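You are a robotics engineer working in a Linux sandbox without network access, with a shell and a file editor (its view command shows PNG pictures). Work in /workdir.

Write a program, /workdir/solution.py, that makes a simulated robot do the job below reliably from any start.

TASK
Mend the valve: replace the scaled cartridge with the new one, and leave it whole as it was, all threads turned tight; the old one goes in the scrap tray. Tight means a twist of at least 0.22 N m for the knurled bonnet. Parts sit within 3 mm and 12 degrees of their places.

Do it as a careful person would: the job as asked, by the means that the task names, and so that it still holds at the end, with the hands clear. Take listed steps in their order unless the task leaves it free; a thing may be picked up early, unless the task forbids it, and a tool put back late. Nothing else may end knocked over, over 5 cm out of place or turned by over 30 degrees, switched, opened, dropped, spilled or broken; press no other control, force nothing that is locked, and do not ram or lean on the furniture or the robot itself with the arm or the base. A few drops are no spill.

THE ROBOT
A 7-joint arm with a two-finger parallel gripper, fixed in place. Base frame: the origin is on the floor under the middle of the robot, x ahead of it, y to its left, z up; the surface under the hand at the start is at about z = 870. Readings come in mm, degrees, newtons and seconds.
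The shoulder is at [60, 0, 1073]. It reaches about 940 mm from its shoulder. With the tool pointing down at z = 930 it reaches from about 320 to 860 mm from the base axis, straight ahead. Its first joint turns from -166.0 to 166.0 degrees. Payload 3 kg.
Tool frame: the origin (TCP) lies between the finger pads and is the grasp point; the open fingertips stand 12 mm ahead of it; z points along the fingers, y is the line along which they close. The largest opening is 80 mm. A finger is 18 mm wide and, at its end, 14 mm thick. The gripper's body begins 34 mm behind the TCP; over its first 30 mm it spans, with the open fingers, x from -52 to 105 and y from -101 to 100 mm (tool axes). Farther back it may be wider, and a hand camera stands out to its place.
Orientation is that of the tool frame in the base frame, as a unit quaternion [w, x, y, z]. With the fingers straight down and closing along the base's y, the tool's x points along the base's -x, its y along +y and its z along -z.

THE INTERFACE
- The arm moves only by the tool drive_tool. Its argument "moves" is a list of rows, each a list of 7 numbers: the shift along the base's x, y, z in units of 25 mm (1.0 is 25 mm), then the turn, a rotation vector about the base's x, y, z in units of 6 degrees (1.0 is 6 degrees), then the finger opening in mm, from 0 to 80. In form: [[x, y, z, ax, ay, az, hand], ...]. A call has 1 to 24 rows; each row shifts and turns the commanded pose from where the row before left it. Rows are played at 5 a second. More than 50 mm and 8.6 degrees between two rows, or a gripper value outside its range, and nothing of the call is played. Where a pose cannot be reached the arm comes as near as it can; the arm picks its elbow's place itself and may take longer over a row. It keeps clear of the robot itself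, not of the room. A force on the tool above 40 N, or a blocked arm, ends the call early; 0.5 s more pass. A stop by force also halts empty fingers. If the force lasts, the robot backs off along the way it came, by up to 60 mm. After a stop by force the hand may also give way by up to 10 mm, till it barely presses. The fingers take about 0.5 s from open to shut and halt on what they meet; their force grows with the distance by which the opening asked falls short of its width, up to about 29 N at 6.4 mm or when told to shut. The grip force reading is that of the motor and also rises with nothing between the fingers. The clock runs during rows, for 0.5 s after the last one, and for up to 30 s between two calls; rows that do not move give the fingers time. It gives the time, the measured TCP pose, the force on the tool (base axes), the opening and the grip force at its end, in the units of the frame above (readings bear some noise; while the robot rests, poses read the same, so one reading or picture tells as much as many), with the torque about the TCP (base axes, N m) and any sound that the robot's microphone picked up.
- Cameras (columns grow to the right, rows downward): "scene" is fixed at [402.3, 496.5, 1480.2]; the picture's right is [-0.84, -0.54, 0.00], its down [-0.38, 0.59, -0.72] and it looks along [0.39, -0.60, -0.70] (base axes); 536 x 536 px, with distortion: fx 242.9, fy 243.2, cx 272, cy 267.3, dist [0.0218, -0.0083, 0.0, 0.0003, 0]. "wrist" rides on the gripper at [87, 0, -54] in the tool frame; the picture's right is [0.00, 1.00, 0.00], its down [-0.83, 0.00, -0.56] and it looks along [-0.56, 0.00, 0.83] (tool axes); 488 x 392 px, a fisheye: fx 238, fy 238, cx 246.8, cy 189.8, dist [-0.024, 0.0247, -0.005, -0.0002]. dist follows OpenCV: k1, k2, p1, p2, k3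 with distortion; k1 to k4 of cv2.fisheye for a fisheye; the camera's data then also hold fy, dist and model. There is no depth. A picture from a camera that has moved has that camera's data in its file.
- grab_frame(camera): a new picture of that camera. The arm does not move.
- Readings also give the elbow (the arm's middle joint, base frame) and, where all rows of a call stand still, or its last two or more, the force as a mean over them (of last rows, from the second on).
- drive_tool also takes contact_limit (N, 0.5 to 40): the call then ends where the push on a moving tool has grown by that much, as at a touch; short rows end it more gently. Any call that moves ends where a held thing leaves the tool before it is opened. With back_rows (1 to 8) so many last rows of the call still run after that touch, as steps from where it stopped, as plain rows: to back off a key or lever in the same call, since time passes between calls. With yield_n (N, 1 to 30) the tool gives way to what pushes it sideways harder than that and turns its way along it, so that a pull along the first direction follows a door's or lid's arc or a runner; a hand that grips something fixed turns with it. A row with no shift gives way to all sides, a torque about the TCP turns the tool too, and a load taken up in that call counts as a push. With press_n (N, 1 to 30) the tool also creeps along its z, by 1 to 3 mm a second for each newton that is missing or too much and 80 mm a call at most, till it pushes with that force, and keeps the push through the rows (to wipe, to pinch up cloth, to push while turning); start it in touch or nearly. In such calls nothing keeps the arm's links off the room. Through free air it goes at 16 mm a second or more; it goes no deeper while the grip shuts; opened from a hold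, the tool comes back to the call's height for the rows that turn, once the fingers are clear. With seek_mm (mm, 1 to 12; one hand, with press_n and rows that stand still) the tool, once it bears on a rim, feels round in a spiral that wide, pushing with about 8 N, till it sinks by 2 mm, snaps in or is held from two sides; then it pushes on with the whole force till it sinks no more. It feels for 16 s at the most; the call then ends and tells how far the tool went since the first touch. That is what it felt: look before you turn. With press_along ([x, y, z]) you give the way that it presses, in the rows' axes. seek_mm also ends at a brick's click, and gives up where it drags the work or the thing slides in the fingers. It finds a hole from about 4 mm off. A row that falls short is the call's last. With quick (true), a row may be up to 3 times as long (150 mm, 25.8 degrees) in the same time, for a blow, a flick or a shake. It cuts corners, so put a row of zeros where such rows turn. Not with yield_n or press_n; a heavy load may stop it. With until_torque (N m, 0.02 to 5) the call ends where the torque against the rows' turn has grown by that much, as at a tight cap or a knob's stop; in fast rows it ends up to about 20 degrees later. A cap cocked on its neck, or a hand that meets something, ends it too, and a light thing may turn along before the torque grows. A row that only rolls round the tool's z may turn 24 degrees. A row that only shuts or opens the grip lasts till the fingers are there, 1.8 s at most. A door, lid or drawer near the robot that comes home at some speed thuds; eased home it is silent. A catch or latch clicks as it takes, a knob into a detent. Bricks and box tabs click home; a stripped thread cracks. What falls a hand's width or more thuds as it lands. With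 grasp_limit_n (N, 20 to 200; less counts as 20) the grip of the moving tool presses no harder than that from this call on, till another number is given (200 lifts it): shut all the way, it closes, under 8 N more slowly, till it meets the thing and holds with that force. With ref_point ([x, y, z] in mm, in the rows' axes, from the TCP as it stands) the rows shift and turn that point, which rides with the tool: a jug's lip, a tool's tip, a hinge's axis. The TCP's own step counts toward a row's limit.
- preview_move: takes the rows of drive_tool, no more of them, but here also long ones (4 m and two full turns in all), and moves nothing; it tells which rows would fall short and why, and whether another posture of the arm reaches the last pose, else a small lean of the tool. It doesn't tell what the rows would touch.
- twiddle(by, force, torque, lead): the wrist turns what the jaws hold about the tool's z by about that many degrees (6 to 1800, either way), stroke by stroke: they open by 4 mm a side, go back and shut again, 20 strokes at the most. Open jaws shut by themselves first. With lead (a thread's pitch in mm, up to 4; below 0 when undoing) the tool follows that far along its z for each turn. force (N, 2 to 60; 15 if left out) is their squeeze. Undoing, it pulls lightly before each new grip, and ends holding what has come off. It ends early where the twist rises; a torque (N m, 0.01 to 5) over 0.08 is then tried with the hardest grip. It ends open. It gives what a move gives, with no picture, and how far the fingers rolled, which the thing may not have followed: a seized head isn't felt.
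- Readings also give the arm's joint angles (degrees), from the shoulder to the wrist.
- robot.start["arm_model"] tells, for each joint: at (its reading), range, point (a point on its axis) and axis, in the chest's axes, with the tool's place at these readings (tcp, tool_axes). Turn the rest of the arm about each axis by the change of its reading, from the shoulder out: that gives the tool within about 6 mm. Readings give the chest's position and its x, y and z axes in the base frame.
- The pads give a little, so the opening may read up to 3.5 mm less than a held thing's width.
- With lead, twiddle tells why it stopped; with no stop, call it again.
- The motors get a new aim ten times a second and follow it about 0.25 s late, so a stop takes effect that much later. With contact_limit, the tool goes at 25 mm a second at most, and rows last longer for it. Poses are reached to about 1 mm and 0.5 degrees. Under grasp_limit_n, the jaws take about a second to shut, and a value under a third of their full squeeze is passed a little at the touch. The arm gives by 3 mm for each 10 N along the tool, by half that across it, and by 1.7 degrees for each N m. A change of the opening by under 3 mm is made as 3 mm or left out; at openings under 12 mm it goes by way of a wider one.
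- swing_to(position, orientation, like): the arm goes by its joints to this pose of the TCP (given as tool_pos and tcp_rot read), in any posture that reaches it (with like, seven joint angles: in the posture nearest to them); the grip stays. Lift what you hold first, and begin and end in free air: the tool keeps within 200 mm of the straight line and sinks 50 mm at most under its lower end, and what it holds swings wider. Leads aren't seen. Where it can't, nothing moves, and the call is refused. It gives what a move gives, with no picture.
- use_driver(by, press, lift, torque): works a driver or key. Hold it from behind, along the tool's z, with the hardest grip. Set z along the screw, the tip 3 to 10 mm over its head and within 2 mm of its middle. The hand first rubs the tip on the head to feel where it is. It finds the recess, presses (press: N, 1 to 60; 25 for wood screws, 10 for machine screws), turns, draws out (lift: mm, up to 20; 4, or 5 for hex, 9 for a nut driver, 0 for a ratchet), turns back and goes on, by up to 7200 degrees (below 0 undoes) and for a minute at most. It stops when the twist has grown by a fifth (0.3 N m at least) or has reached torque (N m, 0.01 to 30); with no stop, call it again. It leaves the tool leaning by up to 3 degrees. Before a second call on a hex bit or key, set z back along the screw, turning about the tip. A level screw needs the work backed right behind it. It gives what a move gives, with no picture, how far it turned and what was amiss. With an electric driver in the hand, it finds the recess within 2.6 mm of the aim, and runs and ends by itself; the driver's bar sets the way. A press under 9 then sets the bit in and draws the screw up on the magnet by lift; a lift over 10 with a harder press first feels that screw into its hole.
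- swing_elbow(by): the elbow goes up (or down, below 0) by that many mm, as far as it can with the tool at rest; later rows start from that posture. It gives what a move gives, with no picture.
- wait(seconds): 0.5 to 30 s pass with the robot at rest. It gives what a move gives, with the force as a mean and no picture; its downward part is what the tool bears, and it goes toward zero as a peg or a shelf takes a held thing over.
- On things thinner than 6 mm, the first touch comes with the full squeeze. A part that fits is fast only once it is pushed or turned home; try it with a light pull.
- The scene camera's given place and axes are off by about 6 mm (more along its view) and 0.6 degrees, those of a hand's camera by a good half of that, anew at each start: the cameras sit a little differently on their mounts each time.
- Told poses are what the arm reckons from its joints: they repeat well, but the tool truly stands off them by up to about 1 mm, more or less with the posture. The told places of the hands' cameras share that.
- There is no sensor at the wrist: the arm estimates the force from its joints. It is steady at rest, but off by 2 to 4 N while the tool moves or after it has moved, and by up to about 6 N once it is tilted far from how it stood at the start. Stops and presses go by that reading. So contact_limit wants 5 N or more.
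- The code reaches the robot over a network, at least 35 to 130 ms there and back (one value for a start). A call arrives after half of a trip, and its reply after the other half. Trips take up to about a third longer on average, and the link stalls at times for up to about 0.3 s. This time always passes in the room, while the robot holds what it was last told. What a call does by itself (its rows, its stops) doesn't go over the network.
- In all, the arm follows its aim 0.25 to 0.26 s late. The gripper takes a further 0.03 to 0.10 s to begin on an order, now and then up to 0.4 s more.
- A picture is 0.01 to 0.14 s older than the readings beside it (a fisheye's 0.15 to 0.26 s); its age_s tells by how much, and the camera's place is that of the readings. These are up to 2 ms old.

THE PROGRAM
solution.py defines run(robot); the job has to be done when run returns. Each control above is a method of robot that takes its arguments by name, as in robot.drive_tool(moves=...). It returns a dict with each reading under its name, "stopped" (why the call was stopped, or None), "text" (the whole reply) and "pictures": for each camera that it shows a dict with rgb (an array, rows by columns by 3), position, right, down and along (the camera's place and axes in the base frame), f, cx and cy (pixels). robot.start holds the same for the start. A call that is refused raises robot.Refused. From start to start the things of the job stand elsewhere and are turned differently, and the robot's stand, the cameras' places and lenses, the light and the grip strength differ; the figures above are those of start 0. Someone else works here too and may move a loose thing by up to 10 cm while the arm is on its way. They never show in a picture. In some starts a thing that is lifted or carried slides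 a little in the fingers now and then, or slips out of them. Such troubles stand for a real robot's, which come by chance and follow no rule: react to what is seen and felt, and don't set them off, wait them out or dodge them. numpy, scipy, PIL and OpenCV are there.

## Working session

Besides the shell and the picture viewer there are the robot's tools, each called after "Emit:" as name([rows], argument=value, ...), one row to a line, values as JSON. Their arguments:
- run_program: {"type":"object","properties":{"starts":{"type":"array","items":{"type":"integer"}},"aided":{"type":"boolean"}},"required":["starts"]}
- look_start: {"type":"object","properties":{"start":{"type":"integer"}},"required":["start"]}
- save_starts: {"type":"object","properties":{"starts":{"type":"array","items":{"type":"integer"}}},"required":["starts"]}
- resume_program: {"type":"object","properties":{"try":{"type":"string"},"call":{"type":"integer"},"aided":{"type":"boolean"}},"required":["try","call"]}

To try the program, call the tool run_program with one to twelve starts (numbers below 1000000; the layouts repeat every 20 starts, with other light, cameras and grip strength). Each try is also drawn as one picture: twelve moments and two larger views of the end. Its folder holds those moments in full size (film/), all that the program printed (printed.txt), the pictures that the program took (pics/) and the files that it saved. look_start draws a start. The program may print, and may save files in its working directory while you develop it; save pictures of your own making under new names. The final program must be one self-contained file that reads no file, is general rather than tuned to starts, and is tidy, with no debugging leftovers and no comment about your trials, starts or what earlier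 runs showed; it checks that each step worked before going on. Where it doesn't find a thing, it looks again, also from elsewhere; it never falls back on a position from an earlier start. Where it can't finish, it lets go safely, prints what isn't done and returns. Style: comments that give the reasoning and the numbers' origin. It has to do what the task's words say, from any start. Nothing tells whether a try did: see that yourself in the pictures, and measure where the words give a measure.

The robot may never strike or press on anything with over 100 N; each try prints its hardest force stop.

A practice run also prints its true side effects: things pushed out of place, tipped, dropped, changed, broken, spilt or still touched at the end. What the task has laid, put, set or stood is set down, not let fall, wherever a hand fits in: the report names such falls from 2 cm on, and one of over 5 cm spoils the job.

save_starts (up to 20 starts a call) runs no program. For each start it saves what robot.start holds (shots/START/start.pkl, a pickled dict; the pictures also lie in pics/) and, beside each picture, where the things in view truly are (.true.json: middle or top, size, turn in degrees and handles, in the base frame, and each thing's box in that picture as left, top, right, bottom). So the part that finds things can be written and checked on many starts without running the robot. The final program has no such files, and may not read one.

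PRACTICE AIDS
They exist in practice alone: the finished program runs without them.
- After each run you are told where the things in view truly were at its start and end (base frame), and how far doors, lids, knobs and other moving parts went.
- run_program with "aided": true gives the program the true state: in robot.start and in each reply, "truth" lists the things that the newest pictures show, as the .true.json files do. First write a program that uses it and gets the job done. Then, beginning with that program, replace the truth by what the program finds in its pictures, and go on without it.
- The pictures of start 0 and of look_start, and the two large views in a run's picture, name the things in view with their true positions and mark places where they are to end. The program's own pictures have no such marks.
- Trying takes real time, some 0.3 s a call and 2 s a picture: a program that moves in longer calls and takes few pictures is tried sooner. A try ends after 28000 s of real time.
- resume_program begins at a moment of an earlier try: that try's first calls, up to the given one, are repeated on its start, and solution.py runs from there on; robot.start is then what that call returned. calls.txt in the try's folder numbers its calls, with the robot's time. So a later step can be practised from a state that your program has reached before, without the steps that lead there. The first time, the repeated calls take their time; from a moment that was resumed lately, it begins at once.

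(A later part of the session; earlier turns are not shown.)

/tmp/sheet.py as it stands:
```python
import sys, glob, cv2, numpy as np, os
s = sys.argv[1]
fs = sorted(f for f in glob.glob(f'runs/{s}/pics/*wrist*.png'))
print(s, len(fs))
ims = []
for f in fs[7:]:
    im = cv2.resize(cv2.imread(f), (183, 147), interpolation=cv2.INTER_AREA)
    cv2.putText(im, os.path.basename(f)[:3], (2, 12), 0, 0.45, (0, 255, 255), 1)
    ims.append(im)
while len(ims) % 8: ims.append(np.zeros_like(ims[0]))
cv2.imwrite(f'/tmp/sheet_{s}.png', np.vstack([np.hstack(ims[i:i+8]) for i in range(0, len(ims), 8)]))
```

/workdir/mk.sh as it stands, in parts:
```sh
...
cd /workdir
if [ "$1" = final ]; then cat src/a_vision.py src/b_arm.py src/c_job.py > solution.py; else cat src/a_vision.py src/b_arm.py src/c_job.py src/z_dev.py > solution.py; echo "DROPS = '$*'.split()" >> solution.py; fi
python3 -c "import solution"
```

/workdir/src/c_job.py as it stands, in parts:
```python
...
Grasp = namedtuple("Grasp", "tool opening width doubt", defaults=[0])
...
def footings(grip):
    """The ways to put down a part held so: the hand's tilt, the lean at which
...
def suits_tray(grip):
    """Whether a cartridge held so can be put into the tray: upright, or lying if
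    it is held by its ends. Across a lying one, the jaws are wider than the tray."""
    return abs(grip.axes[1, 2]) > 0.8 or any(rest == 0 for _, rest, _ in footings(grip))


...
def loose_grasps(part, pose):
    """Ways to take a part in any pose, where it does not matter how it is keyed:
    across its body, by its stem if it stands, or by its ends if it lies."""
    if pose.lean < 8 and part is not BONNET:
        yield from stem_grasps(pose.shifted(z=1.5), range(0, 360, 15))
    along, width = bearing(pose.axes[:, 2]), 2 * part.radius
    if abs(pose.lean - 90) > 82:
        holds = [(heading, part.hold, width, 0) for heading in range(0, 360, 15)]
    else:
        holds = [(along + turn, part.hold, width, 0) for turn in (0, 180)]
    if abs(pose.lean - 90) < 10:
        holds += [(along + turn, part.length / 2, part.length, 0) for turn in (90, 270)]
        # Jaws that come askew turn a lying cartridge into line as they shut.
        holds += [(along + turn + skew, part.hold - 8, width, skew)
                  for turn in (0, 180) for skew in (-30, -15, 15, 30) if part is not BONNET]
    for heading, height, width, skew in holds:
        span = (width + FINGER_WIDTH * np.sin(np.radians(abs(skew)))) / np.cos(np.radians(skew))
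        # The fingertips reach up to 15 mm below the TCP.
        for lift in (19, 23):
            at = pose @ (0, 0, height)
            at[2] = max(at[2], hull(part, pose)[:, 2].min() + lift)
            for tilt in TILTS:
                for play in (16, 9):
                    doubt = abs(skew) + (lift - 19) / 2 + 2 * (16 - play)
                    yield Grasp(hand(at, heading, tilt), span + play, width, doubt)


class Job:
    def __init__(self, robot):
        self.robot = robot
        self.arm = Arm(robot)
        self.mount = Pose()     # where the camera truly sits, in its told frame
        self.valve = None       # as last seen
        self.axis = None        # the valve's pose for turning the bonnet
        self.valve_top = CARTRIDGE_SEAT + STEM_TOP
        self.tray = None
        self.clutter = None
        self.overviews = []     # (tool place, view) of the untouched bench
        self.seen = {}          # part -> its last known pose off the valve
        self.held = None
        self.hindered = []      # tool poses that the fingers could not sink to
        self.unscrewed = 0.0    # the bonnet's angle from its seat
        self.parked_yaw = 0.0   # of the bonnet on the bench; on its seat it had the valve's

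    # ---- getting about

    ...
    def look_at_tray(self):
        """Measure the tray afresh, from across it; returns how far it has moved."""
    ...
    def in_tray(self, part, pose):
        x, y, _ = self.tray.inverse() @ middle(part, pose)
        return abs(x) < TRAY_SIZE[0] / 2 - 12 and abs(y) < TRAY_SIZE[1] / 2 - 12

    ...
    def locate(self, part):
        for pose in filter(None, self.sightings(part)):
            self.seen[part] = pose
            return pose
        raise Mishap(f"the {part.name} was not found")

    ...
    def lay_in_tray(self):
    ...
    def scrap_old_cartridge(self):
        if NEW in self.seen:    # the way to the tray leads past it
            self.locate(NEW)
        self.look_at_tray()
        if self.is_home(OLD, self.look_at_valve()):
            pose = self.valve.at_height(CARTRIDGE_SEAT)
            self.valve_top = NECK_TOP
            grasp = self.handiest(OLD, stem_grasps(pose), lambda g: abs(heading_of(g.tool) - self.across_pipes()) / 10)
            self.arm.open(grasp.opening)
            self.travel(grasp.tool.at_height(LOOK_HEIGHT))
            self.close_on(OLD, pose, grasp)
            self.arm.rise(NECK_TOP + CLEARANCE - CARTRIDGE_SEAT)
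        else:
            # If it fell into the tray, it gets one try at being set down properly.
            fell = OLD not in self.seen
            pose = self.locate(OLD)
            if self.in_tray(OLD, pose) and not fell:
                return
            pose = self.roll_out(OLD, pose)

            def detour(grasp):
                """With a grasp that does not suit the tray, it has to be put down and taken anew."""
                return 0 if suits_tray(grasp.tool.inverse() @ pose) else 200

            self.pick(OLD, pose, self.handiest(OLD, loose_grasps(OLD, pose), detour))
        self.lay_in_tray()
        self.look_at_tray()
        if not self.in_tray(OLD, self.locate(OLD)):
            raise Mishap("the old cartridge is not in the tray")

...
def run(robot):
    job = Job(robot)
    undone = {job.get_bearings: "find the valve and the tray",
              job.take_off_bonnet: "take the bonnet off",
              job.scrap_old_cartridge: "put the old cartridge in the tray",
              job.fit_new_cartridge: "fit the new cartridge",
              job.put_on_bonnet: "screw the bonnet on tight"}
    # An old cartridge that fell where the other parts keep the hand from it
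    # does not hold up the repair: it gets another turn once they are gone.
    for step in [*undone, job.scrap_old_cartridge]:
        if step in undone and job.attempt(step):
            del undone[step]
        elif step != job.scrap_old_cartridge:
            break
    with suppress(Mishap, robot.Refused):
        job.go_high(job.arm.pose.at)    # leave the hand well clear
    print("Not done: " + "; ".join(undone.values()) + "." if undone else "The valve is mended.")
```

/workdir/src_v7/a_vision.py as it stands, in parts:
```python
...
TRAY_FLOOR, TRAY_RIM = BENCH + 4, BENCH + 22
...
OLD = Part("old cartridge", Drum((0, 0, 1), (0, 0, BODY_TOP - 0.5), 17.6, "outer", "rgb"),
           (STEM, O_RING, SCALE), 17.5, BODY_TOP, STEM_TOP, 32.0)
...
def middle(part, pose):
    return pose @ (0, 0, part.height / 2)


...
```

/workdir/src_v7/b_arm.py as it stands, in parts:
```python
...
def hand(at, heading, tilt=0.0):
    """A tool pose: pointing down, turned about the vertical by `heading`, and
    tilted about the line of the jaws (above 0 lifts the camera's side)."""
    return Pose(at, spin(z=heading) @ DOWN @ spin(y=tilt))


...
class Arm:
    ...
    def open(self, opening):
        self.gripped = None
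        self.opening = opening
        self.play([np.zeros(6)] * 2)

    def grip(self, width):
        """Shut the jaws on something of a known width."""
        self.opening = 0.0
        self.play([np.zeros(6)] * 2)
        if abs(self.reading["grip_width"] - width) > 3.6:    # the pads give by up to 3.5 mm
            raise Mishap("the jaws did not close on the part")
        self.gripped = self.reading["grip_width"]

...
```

Emit:
run_program(starts=[270,271,272,273,274,275,276,277,278,279])

```text
start 270: the program ran to its end; ended at 356 s after 262 calls; force stops 0; side effects: none; picture: runs/050_start270/film.png
truly, at the start (base frame, mm): new cartridge middle [509.0, 346.0, 900.0], turned -10.0 degrees; knurled bonnet middle [605.0, 225.0, 973.0], turned -90.0 degrees; scaled cartridge middle [604.0, 225.0, 972.0], turned -90.0 degrees; tray top [530.0, 459.0, 874.0], turned -78.0 degrees; shower valve middle [605.0, 225.0, 920.0], turned -90.0 degrees; stone sample middle [520.0, 69.0, 878.0], turned -96.0 degrees; scrap tray middle [530.0, 459.0, 881.0], turned -78.0 degrees; stone sample middle [521.0, -62.0, 878.0], turned -90.0 degrees; flood light head middle [758.0, -95.0, 1023.0], turned to 0.0 degrees (shut 0.0, open 60.0)
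truly, at the end (base frame, mm): new cartridge middle [603.0, 225.0, 972.0], turned -92.0 degrees; knurled bonnet middle [605.0, 225.0, 973.0], turned -88.0 degrees; scaled cartridge middle [529.0, 459.0, 904.0], turned -90.0 degrees; tray top [530.0, 459.0, 874.0], turned -78.0 degrees; shower valve middle [605.0, 225.0, 920.0], turned -90.0 degrees; canvas drop cloth middle [717.0, 445.0, 891.0], its own corners [[695.0, 453.0, 872.0], [773.0, 321.0, 871.0], [711.0, 394.0, 928.0], [612.0, 581.0, 872.0]], 17% lying open; scrap tray middle [530.0, 459.0, 881.0], turned -78.0 degrees; stone sample middle [520.0, 69.0, 878.0], turned -96.0 degrees; flood light head middle [758.0, -95.0, 1023.0], turned to 0.0 degrees (shut 0.0, open 60.0)
truly, parts that move: flood light head turns from 0 (shut) to 60 (open) degrees: 0 at the start, 0 to 0 on the way, 0 at the end; island cabinet drawer slides from 0 (shut) to 400 (open) mm: 0 at the start, 0 to 0 on the way, 0 at the end; drawer cabinet drawer slides from 0 (shut) to 400 (open) mm: 0 at the start, 0 to 0 on the way, 0 at the end
The bonnet is tight, at 0.61 N m.
The valve is mended.

start 271: the program ran to its end; ended at 452 s after 315 calls; force stops 0; side effects: none; picture: runs/050_start271/film.png
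truly, at the start (base frame, mm): new cartridge middle [418.0, 328.0, 900.0], turned 47.0 degrees; knurled bonnet middle [505.0, 225.0, 973.0], turned -90.0 degrees; scaled cartridge middle [504.0, 225.0, 972.0], turned -90.0 degrees; tray top [421.0, 474.0, 874.0], turned -87.0 degrees; stone sample middle [420.0, 69.0, 878.0], turned -96.0 degrees; shower valve middle [505.0, 225.0, 920.0], turned -90.0 degrees; flood light head middle [658.0, -95.0, 1023.0], turned to 0.0 degrees (shut 0.0, open 60.0); stone sample middle [421.0, -62.0, 878.0], turned -90.0 degrees
truly, at the end (base frame, mm): new cartridge middle [503.0, 226.0, 972.0], turned -90.0 degrees; knurled bonnet middle [505.0, 226.0, 973.0], turned -87.0 degrees; scaled cartridge middle [419.0, 474.0, 904.0], turned -90.0 degrees; tray top [421.0, 474.0, 874.0], turned -87.0 degrees; shower valve middle [505.0, 226.0, 920.0], turned -90.0 degrees; canvas drop cloth middle [617.0, 445.0, 891.0], its own corners [[595.0, 453.0, 872.0], [673.0, 321.0, 871.0], [611.0, 394.0, 928.0], [512.0, 581.0, 872.0]], 17% lying open; stone sample middle [420.0, 69.0, 878.0], turned -96.0 degrees; scrap tray middle [421.0, 474.0, 881.0], turned -87.0 degrees; flood light head middle [658.0, -95.0, 1023.0], turned to 0.0 degrees (shut 0.0, open 60.0); shower valve leaflet middle [812.0, 443.0, 1003.0], turned -89.0 degrees
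truly, parts that move: flood light head turns from 0 (shut) to 60 (open) degrees: 0 at the start, 0 to 0 on the way, 0 at the end; island cabinet drawer slides from 0 (shut) to 400 (open) mm: 0 at the start, 0 to 0 on the way, 0 at the end; drawer cabinet drawer slides from 0 (shut) to 400 (open) mm: 0 at the start, 0 to 0 on the way, 0 at the end
Trouble: the part slipped out of the fingers.
The bonnet is tight, at 0.53 N m.
The valve is mended.

start 272: the program ran to its end; ended at 427 s after 295 calls; force stops 0; side effects: none; picture: runs/050_start272/film.png
truly, at the start (base frame, mm): new cartridge middle [450.0, 257.0, 900.0], turned -66.0 degrees; knurled bonnet middle [605.0, 125.0, 973.0], turned -90.0 degrees; scaled cartridge middle [604.0, 125.0, 972.0], turned -90.0 degrees; tray top [558.0, 311.0, 874.0], turned -93.0 degrees
truly, at the end (base frame, mm): new cartridge middle [604.0, 126.0, 972.0], turned -92.0 degrees; knurled bonnet middle [605.0, 126.0, 973.0], turned -88.0 degrees; scaled cartridge middle [556.0, 310.0, 904.0], turned -105.0 degrees; tray top [558.0, 311.0, 874.0], turned -93.0 degrees; shower valve middle [605.0, 126.0, 920.0], turned -90.0 degrees; scrap tray middle [558.0, 311.0, 881.0], turned -93.0 degrees; canvas drop cloth middle [717.0, 345.0, 891.0], its own corners [[695.0, 353.0, 872.0], [773.0, 221.0, 871.0], [711.0, 294.0, 928.0], [612.0, 481.0, 872.0]], 17% lying open; stone sample middle [520.0, -31.0, 878.0], turned -96.0 degrees; flood light head middle [758.0, -195.0, 1023.0], turned to 0.0 degrees (shut 0.0, open 60.0)
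truly, parts that move: flood light head turns from 0 (shut) to 60 (open) degrees: 0 at the start, 0 to 0 on the way, 0 at the end; island cabinet drawer slides from 0 (shut) to 400 (open) mm: 0 at the start, 0 to 0 on the way, 0 at the end; drawer cabinet drawer slides from 0 (shut) to 400 (open) mm: 0 at the start, 0 to 0 on the way, 0 at the end
The bonnet is tight, at 0.46 N m.
The valve is mended.

start 273: the program ran to its end; ended at 358 s after 263 calls; force stops 0; side effects: none; picture: runs/050_start273/film.png
truly, at the start (base frame, mm): new cartridge middle [519.0, 241.0, 900.0], turned -103.0 degrees; knurled bonnet middle [605.0, 125.0, 973.0], turned -90.0 degrees; scaled cartridge middle [604.0, 125.0, 972.0], turned -90.0 degrees; tray top [502.0, 380.0, 874.0], turned -89.0 degrees; scrap tray middle [502.0, 380.0, 881.0], turned -89.0 degrees; shower valve middle [605.0, 125.0, 920.0], turned -90.0 degrees; canvas drop cloth middle [717.0, 345.0, 891.0], its own corners [[695.0, 353.0, 872.0], [773.0, 221.0, 871.0], [711.0, 294.0, 928.0], [612.0, 481.0, 872.0]], 17% lying open; stone sample middle [520.0, -31.0, 878.0], turned -96.0 degrees
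truly, at the end (base frame, mm): new cartridge middle [603.0, 126.0, 972.0], turned -90.0 degrees; knurled bonnet middle [605.0, 126.0, 973.0], turned -87.0 degrees; scaled cartridge middle [502.0, 379.0, 904.0], turned -90.0 degrees; tray top [502.0, 380.0, 874.0], turned -89.0 degrees; shower valve middle [605.0, 126.0, 920.0], turned -90.0 degrees; canvas drop cloth middle [717.0, 345.0, 891.0], its own corners [[695.0, 353.0, 872.0], [773.0, 221.0, 871.0], [711.0, 294.0, 928.0], [612.0, 481.0, 872.0]], 17% lying open; stone sample middle [520.0, -31.0, 878.0], turned -96.0 degrees; scrap tray middle [502.0, 380.0, 881.0], turned -89.0 degrees; flood light head middle [758.0, -195.0, 1023.0], turned to 0.0 degrees (shut 0.0, open 60.0); shower valve leaflet middle [940.0, 321.0, 1003.0], turned -93.0 degrees
truly, parts that move: flood light head turns from 0 (shut) to 60 (open) degrees: 0 at the start, 0 to 0 on the way, 0 at the end; island cabinet drawer slides from 0 (shut) to 400 (open) mm: 0 at the start, 0 to 0 on the way, 0 at the end; drawer cabinet drawer slides from 0 (shut) to 400 (open) mm: 0 at the start, 0 to 0 on the way, 0 at the end; flood light switch turns from 0 (shut) to 50 (open) degrees: -0 at the start, -0 to -0 on the way, -0 at the end
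The bonnet is tight, at 0.43 N m.
The valve is mended.

start 274: the program ran to its end; ended at 406 s after 292 calls; force stops 0; side effects: none; picture: runs/050_start274/film.png
truly, at the start (base frame, mm): new cartridge middle [455.0, 262.0, 900.0], turned -157.0 degrees; knurled bonnet middle [555.0, 175.0, 973.0], turned -90.0 degrees; scaled cartridge middle [554.0, 175.0, 972.0], turned -90.0 degrees; tray top [465.0, 422.0, 874.0], turned -99.0 degrees; shower valve middle [555.0, 175.0, 920.0], turned -90.0 degrees; stone sample middle [470.0, 19.0, 878.0], turned -96.0 degrees; flood light head middle [708.0, -145.0, 1023.0], turned to 0.0 degrees (shut 0.0, open 60.0); stone sample middle [471.0, -112.0, 878.0], turned -90.0 degrees
truly, at the end (base frame, mm): new cartridge middle [553.0, 176.0, 972.0], turned -90.0 degrees; knurled bonnet middle [554.0, 175.0, 973.0], turned -89.0 degrees; scaled cartridge middle [462.0, 422.0, 904.0], turned -90.0 degrees; tray top [465.0, 422.0, 874.0], turned -99.0 degrees; shower valve middle [554.0, 175.0, 920.0], turned -90.0 degrees; canvas drop cloth middle [667.0, 395.0, 891.0], its own corners [[645.0, 403.0, 872.0], [723.0, 271.0, 871.0], [661.0, 344.0, 928.0], [562.0, 531.0, 872.0]], 17% lying open; stone sample middle [470.0, 19.0, 878.0], turned -96.0 degrees; scrap tray middle [465.0, 422.0, 881.0], turned -99.0 degrees; flood light head middle [708.0, -145.0, 1023.0], turned to 0.0 degrees (shut 0.0, open 60.0); shower valve leaflet middle [895.0, 351.0, 1003.0], turned -85.0 degrees
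truly, parts that move: flood light head turns from 0 (shut) to 60 (open) degrees: 0 at the start, 0 to 0 on the way, 0 at the end; island cabinet drawer slides from 0 (shut) to 400 (open) mm: 0 at the start, 0 to 0 on the way, 0 at the end; drawer cabinet drawer slides from 0 (shut) to 400 (open) mm: 0 at the start, 0 to 0 on the way, 0 at the end; flood light switch turns from 0 (shut) to 50 (open) degrees: -0 at the start, -0 to -0 on the way, -0 at the end
Trouble: the new cartridge has moved.
The bonnet is tight, at 0.52 N m.
The valve is mended.

start 275: the program ran to its end; ended at 399 s after 279 calls; force stops 0; side effects: none; picture: runs/050_start275/film.png
truly, at the start (base frame, mm): new cartridge middle [468.0, 419.0, 900.0], turned -94.0 degrees; knurled bonnet middle [605.0, 275.0, 973.0], turned -90.0 degrees; scaled cartridge middle [603.0, 275.0, 972.0], turned -90.0 degrees; tray top [580.0, 423.0, 874.0], turned -123.0 degrees; shower valve middle [605.0, 275.0, 920.0], turned -90.0 degrees; stone sample middle [520.0, 120.0, 878.0], turned -96.0 degrees; scrap tray middle [580.0, 423.0, 881.0], turned -123.0 degrees; stone sample middle [521.0, -12.0, 878.0], turned -90.0 degrees
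truly, at the end (base frame, mm): new cartridge middle [604.0, 277.0, 972.0], turned -90.0 degrees; knurled bonnet middle [606.0, 277.0, 973.0], turned -90.0 degrees; scaled cartridge middle [578.0, 421.0, 904.0], turned -90.0 degrees; tray top [580.0, 423.0, 874.0], turned -123.0 degrees; shower valve middle [606.0, 277.0, 920.0], turned -90.0 degrees; scrap tray middle [580.0, 423.0, 881.0], turned -123.0 degrees; canvas drop cloth middle [717.0, 495.0, 891.0], its own corners [[694.0, 503.0, 872.0], [772.0, 371.0, 871.0], [711.0, 445.0, 928.0], [612.0, 631.0, 872.0]], 17% lying open; stone sample middle [520.0, 120.0, 878.0], turned -96.0 degrees; flood light head middle [758.0, -44.0, 1023.0], turned to 0.0 degrees (shut 0.0, open 60.0); shower valve leaflet middle [939.0, 444.0, 1003.0], turned -86.0 degrees
truly, parts that move: flood light head turns from 0 (shut) to 60 (open) degrees: 0 at the start, 0 to 0 on the way, 0 at the end; island cabinet drawer slides from 0 (shut) to 400 (open) mm: 0 at the start, 0 to 0 on the way, 0 at the end; drawer cabinet drawer slides from 0 (shut) to 400 (open) mm: 0 at the start, 0 to 0 on the way, 0 at the end
The bonnet is tight, at 0.73 N m.
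The valve is mended.

start 276: the program ran to its end; ended at 400 s after 296 calls; force stops 0; side effects: none; picture: runs/050_start276/film.png
truly, at the start (base frame, mm): new cartridge middle [403.0, 337.0, 900.0], turned -95.0 degrees; knurled bonnet middle [555.0, 175.0, 973.0], turned -90.0 degrees; scaled cartridge middle [554.0, 175.0, 972.0], turned -90.0 degrees; tray top [505.0, 370.0, 874.0], turned -90.0 degrees; flood light head middle [708.0, -145.0, 1023.0], turned to 0.0 degrees (shut 0.0, open 60.0); stone sample middle [471.0, -112.0, 878.0], turned -90.0 degrees; stone sample middle [470.0, 19.0, 878.0], turned -96.0 degrees; shower valve middle [555.0, 175.0, 920.0], turned -90.0 degrees; flood light middle [758.0, -186.0, 955.0], turned -130.0 degrees; flood light switch middle [747.0, -269.0, 915.0], turned to -0.0 degrees (shut 0.0, open 50.0); battery pack middle [807.0, -228.0, 924.0], turned -130.0 degrees; hammer middle [670.0, -400.0, 886.0], turned -175.0 degrees; drawer cabinet drawer middle [581.0, -202.0, 740.0], slid to 0.0 (shut 0.0, open 400.0)
truly, at the end (base frame, mm): new cartridge middle [554.0, 176.0, 972.0], turned -90.0 degrees; knurled bonnet middle [555.0, 176.0, 973.0], turned -88.0 degrees; scaled cartridge middle [502.0, 370.0, 904.0], turned -90.0 degrees; tray top [505.0, 370.0, 874.0], turned -90.0 degrees; shower valve middle [555.0, 176.0, 920.0], turned -90.0 degrees; scrap tray middle [505.0, 370.0, 881.0], turned -90.0 degrees; canvas drop cloth middle [667.0, 395.0, 891.0], its own corners [[645.0, 403.0, 872.0], [723.0, 271.0, 871.0], [661.0, 344.0, 928.0], [562.0, 531.0, 872.0]], 17% lying open; stone sample middle [470.0, 19.0, 878.0], turned -96.0 degrees; flood light head middle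 [708.0, -145.0, 1023.0], turned to 0.0 degrees (shut 0.0, open 60.0)
truly, parts that move: flood light head turns from 0 (shut) to 60 (open) degrees: 0 at the start, 0 to 0 on the way, 0 at the end; flood light switch turns from 0 (shut) to 50 (open) degrees: -0 at the start, -0 to -0 on the way, -0 at the end; drawer cabinet drawer slides from 0 (shut) to 400 (open) mm: 0 at the start, 0 to 0 on the way, 0 at the end; island cabinet drawer slides from 0 (shut) to 400 (open) mm: 0 at the start, 0 to 0 on the way, 0 at the end
Trouble: the part slipped out of the fingers.
The bonnet is tight, at 0.53 N m.
The valve is mended.

start 277: the program ran to its end; ended at 431 s after 294 calls; force stops 0; side effects: wj scaled was dropped, not set down; picture: runs/050_start277/film.png
truly, at the start (base frame, mm): new cartridge middle [455.0, 311.0, 900.0], turned -81.0 degrees; knurled bonnet middle [555.0, 225.0, 973.0], turned -90.0 degrees; scaled cartridge middle [554.0, 225.0, 972.0], turned -90.0 degrees; tray top [552.0, 361.0, 874.0], turned -88.0 degrees; flood light head middle [708.0, -95.0, 1023.0], turned to 0.0 degrees (shut 0.0, open 60.0); stone sample middle [471.0, -62.0, 878.0], turned -90.0 degrees; stone sample middle [470.0, 69.0, 878.0], turned -96.0 degrees; hammer middle [670.0, -350.0, 886.0], turned -175.0 degrees; flood light switch middle [747.0, -219.0, 915.0], turned to -0.0 degrees (shut 0.0, open 50.0); flood light middle [758.0, -136.0, 955.0], turned -130.0 degrees; battery pack middle [807.0, -178.0, 924.0], turned -130.0 degrees; drawer cabinet drawer middle [581.0, -152.0, 740.0], slid to 0.0 (shut 0.0, open 400.0); shower valve middle [555.0, 225.0, 920.0], turned -90.0 degrees
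truly, at the end (base frame, mm): new cartridge middle [554.0, 225.0, 972.0], turned -89.0 degrees; knurled bonnet middle [555.0, 225.0, 973.0], turned -85.0 degrees; scaled cartridge middle [540.0, 401.0, 892.0], turned -161.0 degrees; tray top [548.0, 375.0, 874.0], turned -92.0 degrees; shower valve middle [555.0, 225.0, 920.0], turned -90.0 degrees; scrap tray middle [548.0, 375.0, 881.0], turned -92.0 degrees; canvas drop cloth middle [667.0, 445.0, 891.0], its own corners [[645.0, 453.0, 872.0], [723.0, 321.0, 871.0], [661.0, 394.0, 928.0], [562.0, 581.0, 872.0]], 17% lying open; stone sample middle [470.0, 69.0, 878.0], turned -96.0 degrees; shower valve leaflet middle [865.0, 378.0, 1003.0], turned -91.0 degrees; flood light head middle [708.0, -95.0, 1023.0], turned to 0.0 degrees (shut 0.0, open 60.0)
truly, parts that move: flood light head turns from 0 (shut) to 60 (open) degrees: 0 at the start, 0 to 0 on the way, 0 at the end; flood light switch turns from 0 (shut) to 50 (open) degrees: -0 at the start, -0 to -0 on the way, -0 at the end; drawer cabinet drawer slides from 0 (shut) to 400 (open) mm: 0 at the start, 0 to 0 on the way, 0 at the end; island cabinet drawer slides from 0 (shut) to 400 (open) mm: 0 at the start, 0 to 0 on the way, 0 at the end
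Trouble: the part slipped out of the fingers.
Trouble: there is no room for the hand to take the old cartridge.
The bonnet is tight, at 0.78 N m.
The valve is mended.

start 278: the program ran to its end; ended at 363 s after 265 calls; force stops 0; side effects: none; picture: runs/050_start278/film.png
truly, at the start (base frame, mm): new cartridge middle [654.0, 309.0, 900.0], turned -55.0 degrees; knurled bonnet middle [655.0, 125.0, 973.0], turned -90.0 degrees; scaled cartridge middle [654.0, 125.0, 972.0], turned -90.0 degrees; tray top [558.0, 405.0, 874.0], turned -85.0 degrees; scrap tray middle [558.0, 405.0, 881.0], turned -85.0 degrees
truly, at the end (base frame, mm): new cartridge middle [653.0, 124.0, 972.0], turned -91.0 degrees; knurled bonnet middle [654.0, 125.0, 973.0], turned -90.0 degrees; scaled cartridge middle [556.0, 405.0, 904.0], turned -90.0 degrees; tray top [558.0, 405.0, 874.0], turned -85.0 degrees; shower valve middle [654.0, 125.0, 920.0], turned -90.0 degrees; canvas drop cloth middle [767.0, 345.0, 891.0], its own corners [[744.0, 353.0, 872.0], [822.0, 221.0, 871.0], [761.0, 295.0, 928.0], [662.0, 481.0, 872.0]], 17% lying open; stone sample middle [570.0, -30.0, 878.0], turned -96.0 degrees; scrap tray middle [558.0, 405.0, 881.0], turned -85.0 degrees; flood light head middle [808.0, -194.0, 1023.0], turned to 0.0 degrees (shut 0.0, open 60.0); shower valve leaflet middle [981.0, 324.0, 1003.0], turned -83.0 degrees
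truly, parts that move: flood light head turns from 0 (shut) to 60 (open) degrees: 0 at the start, 0 to 0 on the way, 0 at the end; island cabinet drawer slides from 0 (shut) to 400 (open) mm: 0 at the start, 0 to 0 on the way, 0 at the end; drawer cabinet drawer slides from 0 (shut) to 400 (open) mm: 0 at the start, 0 to 0 on the way, 0 at the end; flood light switch turns from 0 (shut) to 50 (open) degrees: -0 at the start, -0 to -0 on the way, -0 at the end
The bonnet is tight, at 0.71 N m.
The valve is mended.

start 279: the program ran to its end; ended at 429 s after 302 calls; force stops 0; side effects: none; picture: runs/050_start279/film.png
truly, at the start (base frame, mm): new cartridge middle [567.0, 228.0, 900.0], turned -169.0 degrees; knurled bonnet middle [655.0, 125.0, 973.0], turned -90.0 degrees; scaled cartridge middle [654.0, 125.0, 972.0], turned -90.0 degrees; tray top [574.0, 391.0, 874.0], turned -79.0 degrees
truly, at the end (base frame, mm): new cartridge middle [654.0, 125.0, 972.0], turned -90.0 degrees; knurled bonnet middle [655.0, 125.0, 973.0], turned -90.0 degrees; scaled cartridge middle [573.0, 393.0, 904.0], turned -105.0 degrees; tray top [575.0, 391.0, 874.0], turned -79.0 degrees; shower valve middle [655.0, 125.0, 920.0], turned -90.0 degrees; canvas drop cloth middle [767.0, 345.0, 891.0], its own corners [[744.0, 353.0, 872.0], [822.0, 221.0, 871.0], [761.0, 295.0, 928.0], [662.0, 481.0, 872.0]], 17% lying open; stone sample middle [570.0, -30.0, 878.0], turned -96.0 degrees; scrap tray middle [575.0, 391.0, 881.0], turned -79.0 degrees; flood light head middle [808.0, -194.0, 1023.0], turned to 0.0 degrees (shut 0.0, open 60.0); shower valve leaflet middle [985.0, 306.0, 1003.0], turned -91.0 degrees
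truly, parts that move: flood light head turns from 0 (shut) to 60 (open) degrees: 0 at the start, 0 to 0 on the way, 0 at the end; island cabinet drawer slides from 0 (shut) to 400 (open) mm: 0 at the start, 0 to 0 on the way, 0 at the end; drawer cabinet drawer slides from 0 (shut) to 400 (open) mm: 0 at the start, 0 to 0 on the way, 0 at the end; flood light switch turns from 0 (shut) to 50 (open) degrees: -0 at the start, -0 to -0 on the way, -0 at the end
Trouble: the bonnet has moved.
The bonnet is tight, at 0.73 N m.
The valve is mended.
```

```bash
cd /workdir && python3 /tmp/sheet.py 050_start277
```

```text
050_start277 44
```

View /tmp/sheet_050_start277.png

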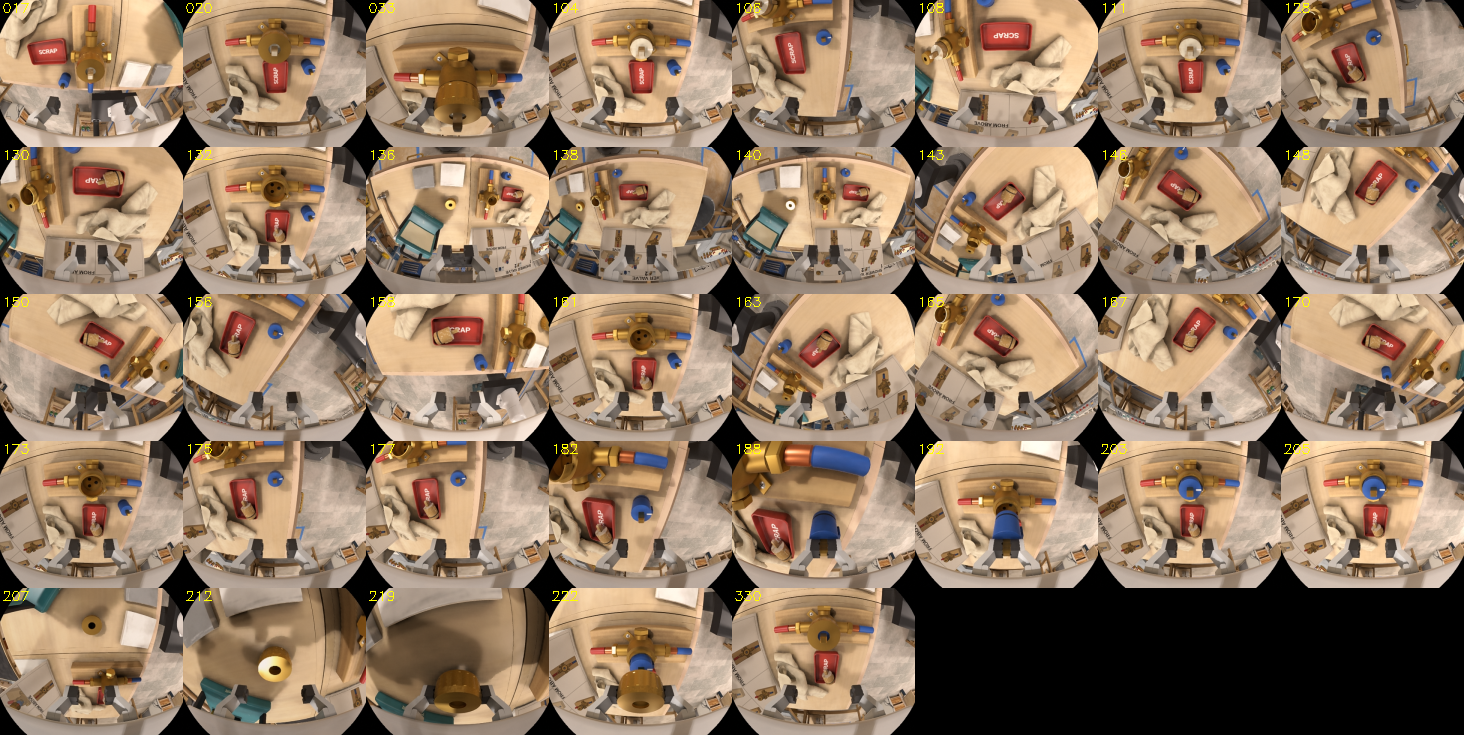

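```bash
cd /workdir && python3 - <<'EOF'
p='src/c_job.py'
s=open(p).read()
def rep(old,new):
    global s
    assert s.count(old)==1, old
    s=s.replace(old,new)
rep('''    """Whether a cartridge held so can be put into the tray: upright, or lying if
    it is held by its ends. Across a lying one, the jaws are wider than the tray."""
    return abs(grip.axes[1, 2]) > 0.8 or any(rest == 0 for _, rest, _ in footings(grip))
''','''    """Whether a cartridge held so can be put into the tray: upright, or lying if it is held
    by its ends or by the very fingertips. Across a lying one, the jaws are wider than the tray."""
    return abs(grip.axes[1, 2]) > 0.8 or grip.at[2] > 14 or any(rest == 0 for _, rest, _ in footings(grip))
''')
rep('''    else:
        holds = [(along + turn, part.hold, width, 0) for turn in (0, 180)]
''','''    else:
        holds = [(along + turn, part.hold, width, 0) for turn in (0, 180)]
        # Fingertips that stay 3 mm over the tray's rim still reach to within 12 degrees
        # of the widest of a cartridge that lies in there, which friction makes up for.
        x, y, z = middle(part, pose)
        if TRAY_RIM - 2 < z < TRAY_RIM + 15:
            yield from (Grasp(hand((x, y, TRAY_RIM + 15), along + turn), width + 16, width, 30) for turn in (0, 180))
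''')
rep('''            # If it fell into the tray, it gets one try at being set down properly.
            fell = OLD not in self.seen
            pose = self.locate(OLD)
            if self.in_tray(OLD, pose) and not fell:
                return
''','''            pose = self.locate(OLD)
            # If it only fell into the tray, it has yet to be set down properly.
            if self.scrapped and self.in_tray(OLD, pose):
                return
''')
rep('''        self.lay_in_tray()
        self.look_at_tray()
''','''        self.lay_in_tray()
        self.scrapped = True
        self.look_at_tray()
''')
rep('''        self.parked_yaw = 0.0   # of the bonnet on the bench; on its seat it had the valve's
''','''        self.parked_yaw = 0.0   # of the bonnet on the bench; on its seat it had the valve's
        self.scrapped = False   # whether the old cartridge has been set down in the tray
''')
rep('"put the old cartridge in the tray"','"set the old cartridge down in the tray"')
open(p,'w').write(s)
EOF
awk 'length>120{print FILENAME": "FNR}' src/a_vision.py src/b_arm.py src/c_job.py; ./mk.sh Potray nobonnet
```

```text
(no output)
```

Emit:
run_program(starts=[1,2,5,10,12,14,15,17], aided=true)

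```text
start 1: the program ran to its end; ended at 350 s after 227 calls; force stops 0; side effects: none; picture: runs/051_start1/film.png
truly, at the start (base frame, mm): new cartridge middle [628.0, 366.0, 900.0], turned -61.0 degrees; knurled bonnet middle [605.0, 175.0, 973.0], turned -90.0 degrees; scaled cartridge middle [604.0, 175.0, 972.0], turned -90.0 degrees; tray top [504.0, 424.0, 874.0], turned -82.0 degrees; stone sample middle [520.0, 20.0, 878.0], turned -96.0 degrees; stone sample middle [521.0, -112.0, 878.0], turned -90.0 degrees; shower valve middle [605.0, 175.0, 920.0], turned -90.0 degrees; flood light head middle [758.0, -144.0, 1023.0], turned to 0.0 degrees (shut 0.0, open 60.0)
truly, at the end (base frame, mm): new cartridge middle [604.0, 176.0, 972.0], turned -90.0 degrees; knurled bonnet middle [694.0, 47.0, 884.0], turned -35.0 degrees; scaled cartridge middle [505.0, 419.0, 892.0], turned 0.0 degrees; tray top [501.0, 424.0, 874.0], turned -82.0 degrees; shower valve middle [605.0, 175.0, 920.0], turned -90.0 degrees; canvas drop cloth middle [717.0, 395.0, 891.0], its own corners [[694.0, 403.0, 872.0], [772.0, 271.0, 871.0], [715.0, 352.0, 931.0], [612.0, 531.0, 872.0]], 17% lying open; stone sample middle [520.0, 20.0, 878.0], turned -96.0 degrees; scrap tray middle [501.0, 424.0, 881.0], turned -82.0 degrees; flood light head middle [758.0, -144.0, 1023.0], turned to 0.0 degrees (shut 0.0, open 60.0)
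truly, parts that move: flood light head turns from 0 (shut) to 60 (open) degrees: 0 at the start, 0 to 0 on the way, 0 at the end; island cabinet drawer slides from 0 (shut) to 400 (open) mm: 0 at the start, 0 to 0 on the way, 0 at the end; drawer cabinet drawer slides from 0 (shut) to 400 (open) mm: 0 at the start, 0 to 0 on the way, 0 at the end
DROP Potray tray
Trouble: the part slipped out of the fingers.
Trouble: the part slipped out of the fingers.
The valve is mended.

start 2: the program ran to its end; ended at 317 s after 192 calls; force stops 0; side effects: none; picture: runs/051_start2/film.png
truly, at the start (base frame, mm): new cartridge middle [530.0, 326.0, 900.0], turned 5.0 degrees; knurled bonnet middle [605.0, 225.0, 973.0], turned -90.0 degrees; scaled cartridge middle [604.0, 225.0, 972.0], turned -90.0 degrees; tray top [508.0, 466.0, 874.0], turned -84.0 degrees
truly, at the end (base frame, mm): new cartridge middle [604.0, 226.0, 972.0], turned -91.0 degrees; knurled bonnet middle [693.0, 98.0, 884.0], turned -41.0 degrees; scaled cartridge middle [515.0, 468.0, 891.0], turned 30.0 degrees; tray top [509.0, 464.0, 874.0], turned -83.0 degrees; shower valve middle [605.0, 226.0, 920.0], turned -90.0 degrees; canvas drop cloth middle [717.0, 445.0, 891.0], its own corners [[695.0, 453.0, 872.0], [773.0, 321.0, 871.0], [711.0, 394.0, 928.0], [612.0, 581.0, 872.0]], 17% lying open; stone sample middle [520.0, 69.0, 878.0], turned -96.0 degrees; scrap tray middle [509.0, 464.0, 881.0], turned -83.0 degrees; flood light head middle [758.0, -95.0, 1023.0], turned to 0.0 degrees (shut 0.0, open 60.0); shower valve leaflet middle [938.0, 405.0, 1003.0], turned -93.0 degrees
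truly, parts that move: flood light head turns from 0 (shut) to 60 (open) degrees: 0 at the start, 0 to 0 on the way, 0 at the end; island cabinet drawer slides from 0 (shut) to 400 (open) mm: 0 at the start, 0 to 0 on the way, 0 at the end; drawer cabinet drawer slides from 0 (shut) to 400 (open) mm: 0 at the start, 0 to 0 on the way, 0 at the end
DROP Potray tray
Trouble: the part slipped out of the fingers.
The valve is mended.

start 5: the program ran to its end; ended at 306 s after 193 calls; force stops 0; side effects: none; picture: runs/051_start5/film.png
truly, at the start (base frame, mm): new cartridge middle [531.0, 319.0, 900.0], turned -159.0 degrees; knurled bonnet middle [605.0, 225.0, 973.0], turned -90.0 degrees; scaled cartridge middle [604.0, 225.0, 972.0], turned -90.0 degrees; tray top [520.0, 462.0, 874.0], turned -112.0 degrees; scrap tray middle [520.0, 462.0, 881.0], turned -112.0 degrees; shower valve middle [605.0, 225.0, 920.0], turned -90.0 degrees; stone sample middle [520.0, 70.0, 878.0], turned -96.0 degrees
truly, at the end (base frame, mm): new cartridge middle [602.0, 225.0, 972.0], turned -90.0 degrees; knurled bonnet middle [656.0, 61.0, 884.0], turned -161.0 degrees; scaled cartridge middle [523.0, 460.0, 890.0], turned -45.0 degrees; tray top [520.0, 462.0, 874.0], turned -112.0 degrees; shower valve middle [604.0, 225.0, 920.0], turned -90.0 degrees; canvas drop cloth middle [717.0, 445.0, 891.0], its own corners [[694.0, 453.0, 872.0], [772.0, 321.0, 871.0], [711.0, 395.0, 928.0], [612.0, 581.0, 872.0]], 17% lying open; stone sample middle [520.0, 70.0, 878.0], turned -96.0 degrees; scrap tray middle [520.0, 462.0, 881.0], turned -112.0 degrees; flood light head middle [758.0, -94.0, 1023.0], turned to 0.0 degrees (shut 0.0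, open 60.0)
truly, parts that move: flood light head turns from 0 (shut) to 60 (open) degrees: 0 at the start, 0 to 0 on the way, 0 at the end; island cabinet drawer slides from 0 (shut) to 400 (open) mm: 0 at the start, 0 to 0 on the way, 0 at the end; drawer cabinet drawer slides from 0 (shut) to 400 (open) mm: 0 at the start, 0 to 0 on the way, 0 at the end
DROP Potray tray
Trouble: the part slipped out of the fingers.
The valve is mended.

start 10: the program ran to its end; ended at 345 s after 208 calls; force stops 0; side effects: none; picture: runs/051_start10/film.png
truly, at the start (base frame, mm): new cartridge middle [509.0, 346.0, 900.0], turned -10.0 degrees; knurled bonnet middle [605.0, 225.0, 973.0], turned -90.0 degrees; scaled cartridge middle [604.0, 225.0, 972.0], turned -90.0 degrees; tray top [530.0, 459.0, 874.0], turned -78.0 degrees; shower valve middle [605.0, 225.0, 920.0], turned -90.0 degrees; stone sample middle [520.0, 69.0, 878.0], turned -96.0 degrees; scrap tray middle [530.0, 459.0, 881.0], turned -78.0 degrees; stone sample middle [521.0, -62.0, 878.0], turned -90.0 degrees
truly, at the end (base frame, mm): new cartridge middle [604.0, 226.0, 972.0], turned -90.0 degrees; knurled bonnet middle [693.0, 98.0, 884.0], turned -40.0 degrees; scaled cartridge middle [523.0, 460.0, 891.0], turned 180.0 degrees; tray top [528.0, 460.0, 874.0], turned -77.0 degrees; shower valve middle [605.0, 226.0, 920.0], turned -90.0 degrees; canvas drop cloth middle [717.0, 445.0, 891.0], its own corners [[695.0, 453.0, 872.0], [773.0, 321.0, 871.0], [711.0, 394.0, 928.0], [612.0, 581.0, 872.0]], 17% lying open; scrap tray middle [528.0, 460.0, 881.0], turned -77.0 degrees; stone sample middle [520.0, 69.0, 878.0], turned -96.0 degrees; flood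 light head middle [758.0, -95.0, 1023.0], turned to 0.0 degrees (shut 0.0, open 60.0)
truly, parts that move: flood light head turns from 0 (shut) to 60 (open) degrees: 0 at the start, 0 to 0 on the way, 0 at the end; island cabinet drawer slides from 0 (shut) to 400 (open) mm: 0 at the start, 0 to 0 on the way, 0 at the end; drawer cabinet drawer slides from 0 (shut) to 400 (open) mm: 0 at the start, 0 to 0 on the way, 0 at the end; flood light switch turns from 0 (shut) to 50 (open) degrees: -0 at the start, -0 to -0 on the way, -0 at the end
DROP Potray tray
Trouble: the part slipped out of the fingers.
The valve is mended.

start 12: the program ran to its end; ended at 370 s after 227 calls; force stops 0; side effects: none; picture: runs/051_start12/film.png
truly, at the start (base frame, mm): new cartridge middle [450.0, 257.0, 900.0], turned -66.0 degrees; knurled bonnet middle [605.0, 125.0, 973.0], turned -90.0 degrees; scaled cartridge middle [604.0, 125.0, 972.0], turned -90.0 degrees; tray top [558.0, 311.0, 874.0], turned -93.0 degrees; stone sample middle [520.0, -30.0, 878.0], turned -96.0 degrees; stone sample middle [521.0, -162.0, 878.0], turned -90.0 degrees; shower valve middle [605.0, 125.0, 920.0], turned -90.0 degrees; flood light head middle [758.0, -194.0, 1023.0], turned to 0.0 degrees (shut 0.0, open 60.0); cup hinge middle [520.0, -138.0, 725.0], turned 13.0 degrees
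truly, at the end (base frame, mm): new cartridge middle [604.0, 126.0, 972.0], turned -90.0 degrees; knurled bonnet middle [692.0, -35.0, 884.0], turned -153.0 degrees; scaled cartridge middle [559.0, 310.0, 892.0], turned -15.0 degrees; tray top [558.0, 311.0, 874.0], turned -93.0 degrees; shower valve middle [605.0, 126.0, 920.0], turned -90.0 degrees; scrap tray middle [558.0, 311.0, 881.0], turned -93.0 degrees; canvas drop cloth middle [717.0, 345.0, 891.0], its own corners [[694.0, 353.0, 872.0], [772.0, 221.0, 871.0], [711.0, 295.0, 928.0], [612.0, 481.0, 872.0]], 17% lying open; stone sample middle [520.0, -30.0, 878.0], turned -96.0 degrees; flood light head middle [758.0, -194.0, 1023.0], turned to 0.0 degrees (shut 0.0, open 60.0)
truly, parts that move: flood light head turns from 0 (shut) to 60 (open) degrees: 0 at the start, 0 to 0 on the way, 0 at the end; island cabinet drawer slides from 0 (shut) to 400 (open) mm: 0 at the start, 0 to 0 on the way, 0 at the end; drawer cabinet drawer slides from 0 (shut) to 400 (open) mm: 0 at the start, 0 to 0 on the way, 0 at the end
DROP Potray tray
Trouble: the part slipped out of the fingers.
The valve is mended.

start 14: the program ran to its end; ended at 281 s after 184 calls; force stops 0; side effects: none; picture: runs/051_start14/film.png
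truly, at the start (base frame, mm): new cartridge middle [455.0, 262.0, 900.0], turned -157.0 degrees; knurled bonnet middle [555.0, 175.0, 973.0], turned -90.0 degrees; scaled cartridge middle [554.0, 175.0, 972.0], turned -90.0 degrees; tray top [465.0, 422.0, 874.0], turned -99.0 degrees; shower valve middle [555.0, 175.0, 920.0], turned -90.0 degrees; scrap tray middle [465.0, 422.0, 881.0], turned -99.0 degrees; stone sample middle [470.0, 19.0, 878.0], turned -96.0 degrees
truly, at the end (base frame, mm): new cartridge middle [554.0, 176.0, 972.0], turned -91.0 degrees; knurled bonnet middle [647.0, 46.0, 884.0], turned -38.0 degrees; scaled cartridge middle [473.0, 425.0, 904.0], turned -3.0 degrees; tray top [463.0, 423.0, 874.0], turned -98.0 degrees; shower valve middle [555.0, 175.0, 920.0], turned -90.0 degrees; canvas drop cloth middle [667.0, 395.0, 891.0], its own corners [[645.0, 403.0, 872.0], [723.0, 271.0, 871.0], [661.0, 344.0, 928.0], [562.0, 531.0, 872.0]], 17% lying open; stone sample middle [470.0, 19.0, 878.0], turned -96.0 degrees; scrap tray middle [463.0, 423.0, 881.0], turned -98.0 degrees; flood light head middle [708.0, -145.0, 1023.0], turned to 0.0 degrees (shut 0.0, open 60.0); shower valve leaflet middle [895.0, 351.0, 1003.0], turned -85.0 degrees
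truly, parts that move: flood light head turns from 0 (shut) to 60 (open) degrees: 0 at the start, 0 to 0 on the way, 0 at the end; island cabinet drawer slides from 0 (shut) to 400 (open) mm: 0 at the start, 0 to 0 on the way, 0 at the end; drawer cabinet drawer slides from 0 (shut) to 400 (open) mm: 0 at the start, 0 to 0 on the way, 0 at the end
DROP Potray tray
Trouble: the part slipped out of the fingers.
The valve is mended.

start 15: the program ran to its end; ended at 296 s after 189 calls; force stops 0; side effects: wj scaled was dropped, not set down; picture: runs/051_start15/film.png
truly, at the start (base frame, mm): new cartridge middle [468.0, 419.0, 900.0], turned -94.0 degrees; knurled bonnet middle [605.0, 275.0, 973.0], turned -90.0 degrees; scaled cartridge middle [603.0, 275.0, 972.0], turned -90.0 degrees; tray top [580.0, 423.0, 874.0], turned -123.0 degrees; shower valve middle [605.0, 275.0, 920.0], turned -90.0 degrees; stone sample middle [520.0, 120.0, 878.0], turned -96.0 degrees; scrap tray middle [580.0, 423.0, 881.0], turned -123.0 degrees; stone sample middle [521.0, -12.0, 878.0], turned -90.0 degrees; canvas drop cloth middle [717.0, 495.0, 891.0], its own corners [[694.0, 503.0, 872.0], [772.0, 371.0, 871.0], [711.0, 445.0, 928.0], [612.0, 631.0, 872.0]], 17% lying open; flood light head middle [758.0, -44.0, 1023.0], turned to 0.0 degrees (shut 0.0, open 60.0)
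truly, at the end (base frame, mm): new cartridge middle [604.0, 275.0, 972.0], turned -90.0 degrees; knurled bonnet middle [693.0, 147.0, 884.0], turned -45.0 degrees; scaled cartridge middle [581.0, 421.0, 892.0], turned -15.0 degrees; tray top [580.0, 423.0, 874.0], turned -123.0 degrees; shower valve middle [605.0, 275.0, 920.0], turned -90.0 degrees; scrap tray middle [580.0, 423.0, 881.0], turned -123.0 degrees; canvas drop cloth middle [717.0, 495.0, 891.0], its own corners [[694.0, 503.0, 872.0], [772.0, 371.0, 871.0], [711.0, 445.0, 928.0], [612.0, 631.0, 872.0]], 17% lying open; stone sample middle [520.0, 120.0, 878.0], turned -96.0 degrees; flood light head middle [758.0, -44.0, 1023.0], turned to 0.0 degrees (shut 0.0, open 60.0); shower valve leaflet middle [939.0, 444.0, 1003.0], turned -86.0 degrees
truly, parts that move: flood light head turns from 0 (shut) to 60 (open) degrees: 0 at the start, 0 to 0 on the way, 0 at the end; island cabinet drawer slides from 0 (shut) to 400 (open) mm: 0 at the start, 0 to 0 on the way, 0 at the end; drawer cabinet drawer slides from 0 (shut) to 400 (open) mm: 0 at the start, 0 to 0 on the way, 0 at the end
Trouble: the part slipped out of the fingers.
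The valve is mended.

start 17: the program ran to its end; ended at 311 s after 193 calls; force stops 0; side effects: none; picture: runs/051_start17/film.png
truly, at the start (base frame, mm): new cartridge middle [455.0, 311.0, 900.0], turned -81.0 degrees; knurled bonnet middle [555.0, 225.0, 973.0], turned -90.0 degrees; scaled cartridge middle [554.0, 225.0, 972.0], turned -90.0 degrees; tray top [552.0, 361.0, 874.0], turned -88.0 degrees; scrap tray middle [552.0, 361.0, 881.0], turned -88.0 degrees; shower valve middle [555.0, 225.0, 920.0], turned -90.0 degrees; stone sample middle [470.0, 70.0, 878.0], turned -96.0 degrees
truly, at the end (base frame, mm): new cartridge middle [555.0, 226.0, 972.0], turned -89.0 degrees; knurled bonnet middle [648.0, 98.0, 884.0], turned -42.0 degrees; scaled cartridge middle [559.0, 358.0, 891.0], turned -15.0 degrees; tray top [549.0, 361.0, 874.0], turned -87.0 degrees; shower valve middle [556.0, 226.0, 920.0], turned -90.0 degrees; scrap tray middle [549.0, 361.0, 881.0], turned -87.0 degrees; canvas drop cloth middle [667.0, 445.0, 891.0], its own corners [[644.0, 453.0, 872.0], [722.0, 321.0, 871.0], [661.0, 395.0, 928.0], [562.0, 581.0, 872.0]], 17% lying open; stone sample middle [470.0, 70.0, 878.0], turned -96.0 degrees; shower valve leaflet middle [865.0, 378.0, 1003.0], turned -91.0 degrees; flood light head middle [708.0, -94.0, 1023.0], turned to 0.0 degrees (shut 0.0, open 60.0)
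truly, parts that move: flood light head turns from 0 (shut) to 60 (open) degrees: 0 at the start, 0 to 0 on the way, 0 at the end; island cabinet drawer slides from 0 (shut) to 400 (open) mm: 0 at the start, 0 to 0 on the way, 0 at the end; drawer cabinet drawer slides from 0 (shut) to 400 (open) mm: 0 at the start, 0 to 0 on the way, 0 at the end
DROP Potray tray
Trouble: the part slipped out of the fingers.
The valve is mended.
```

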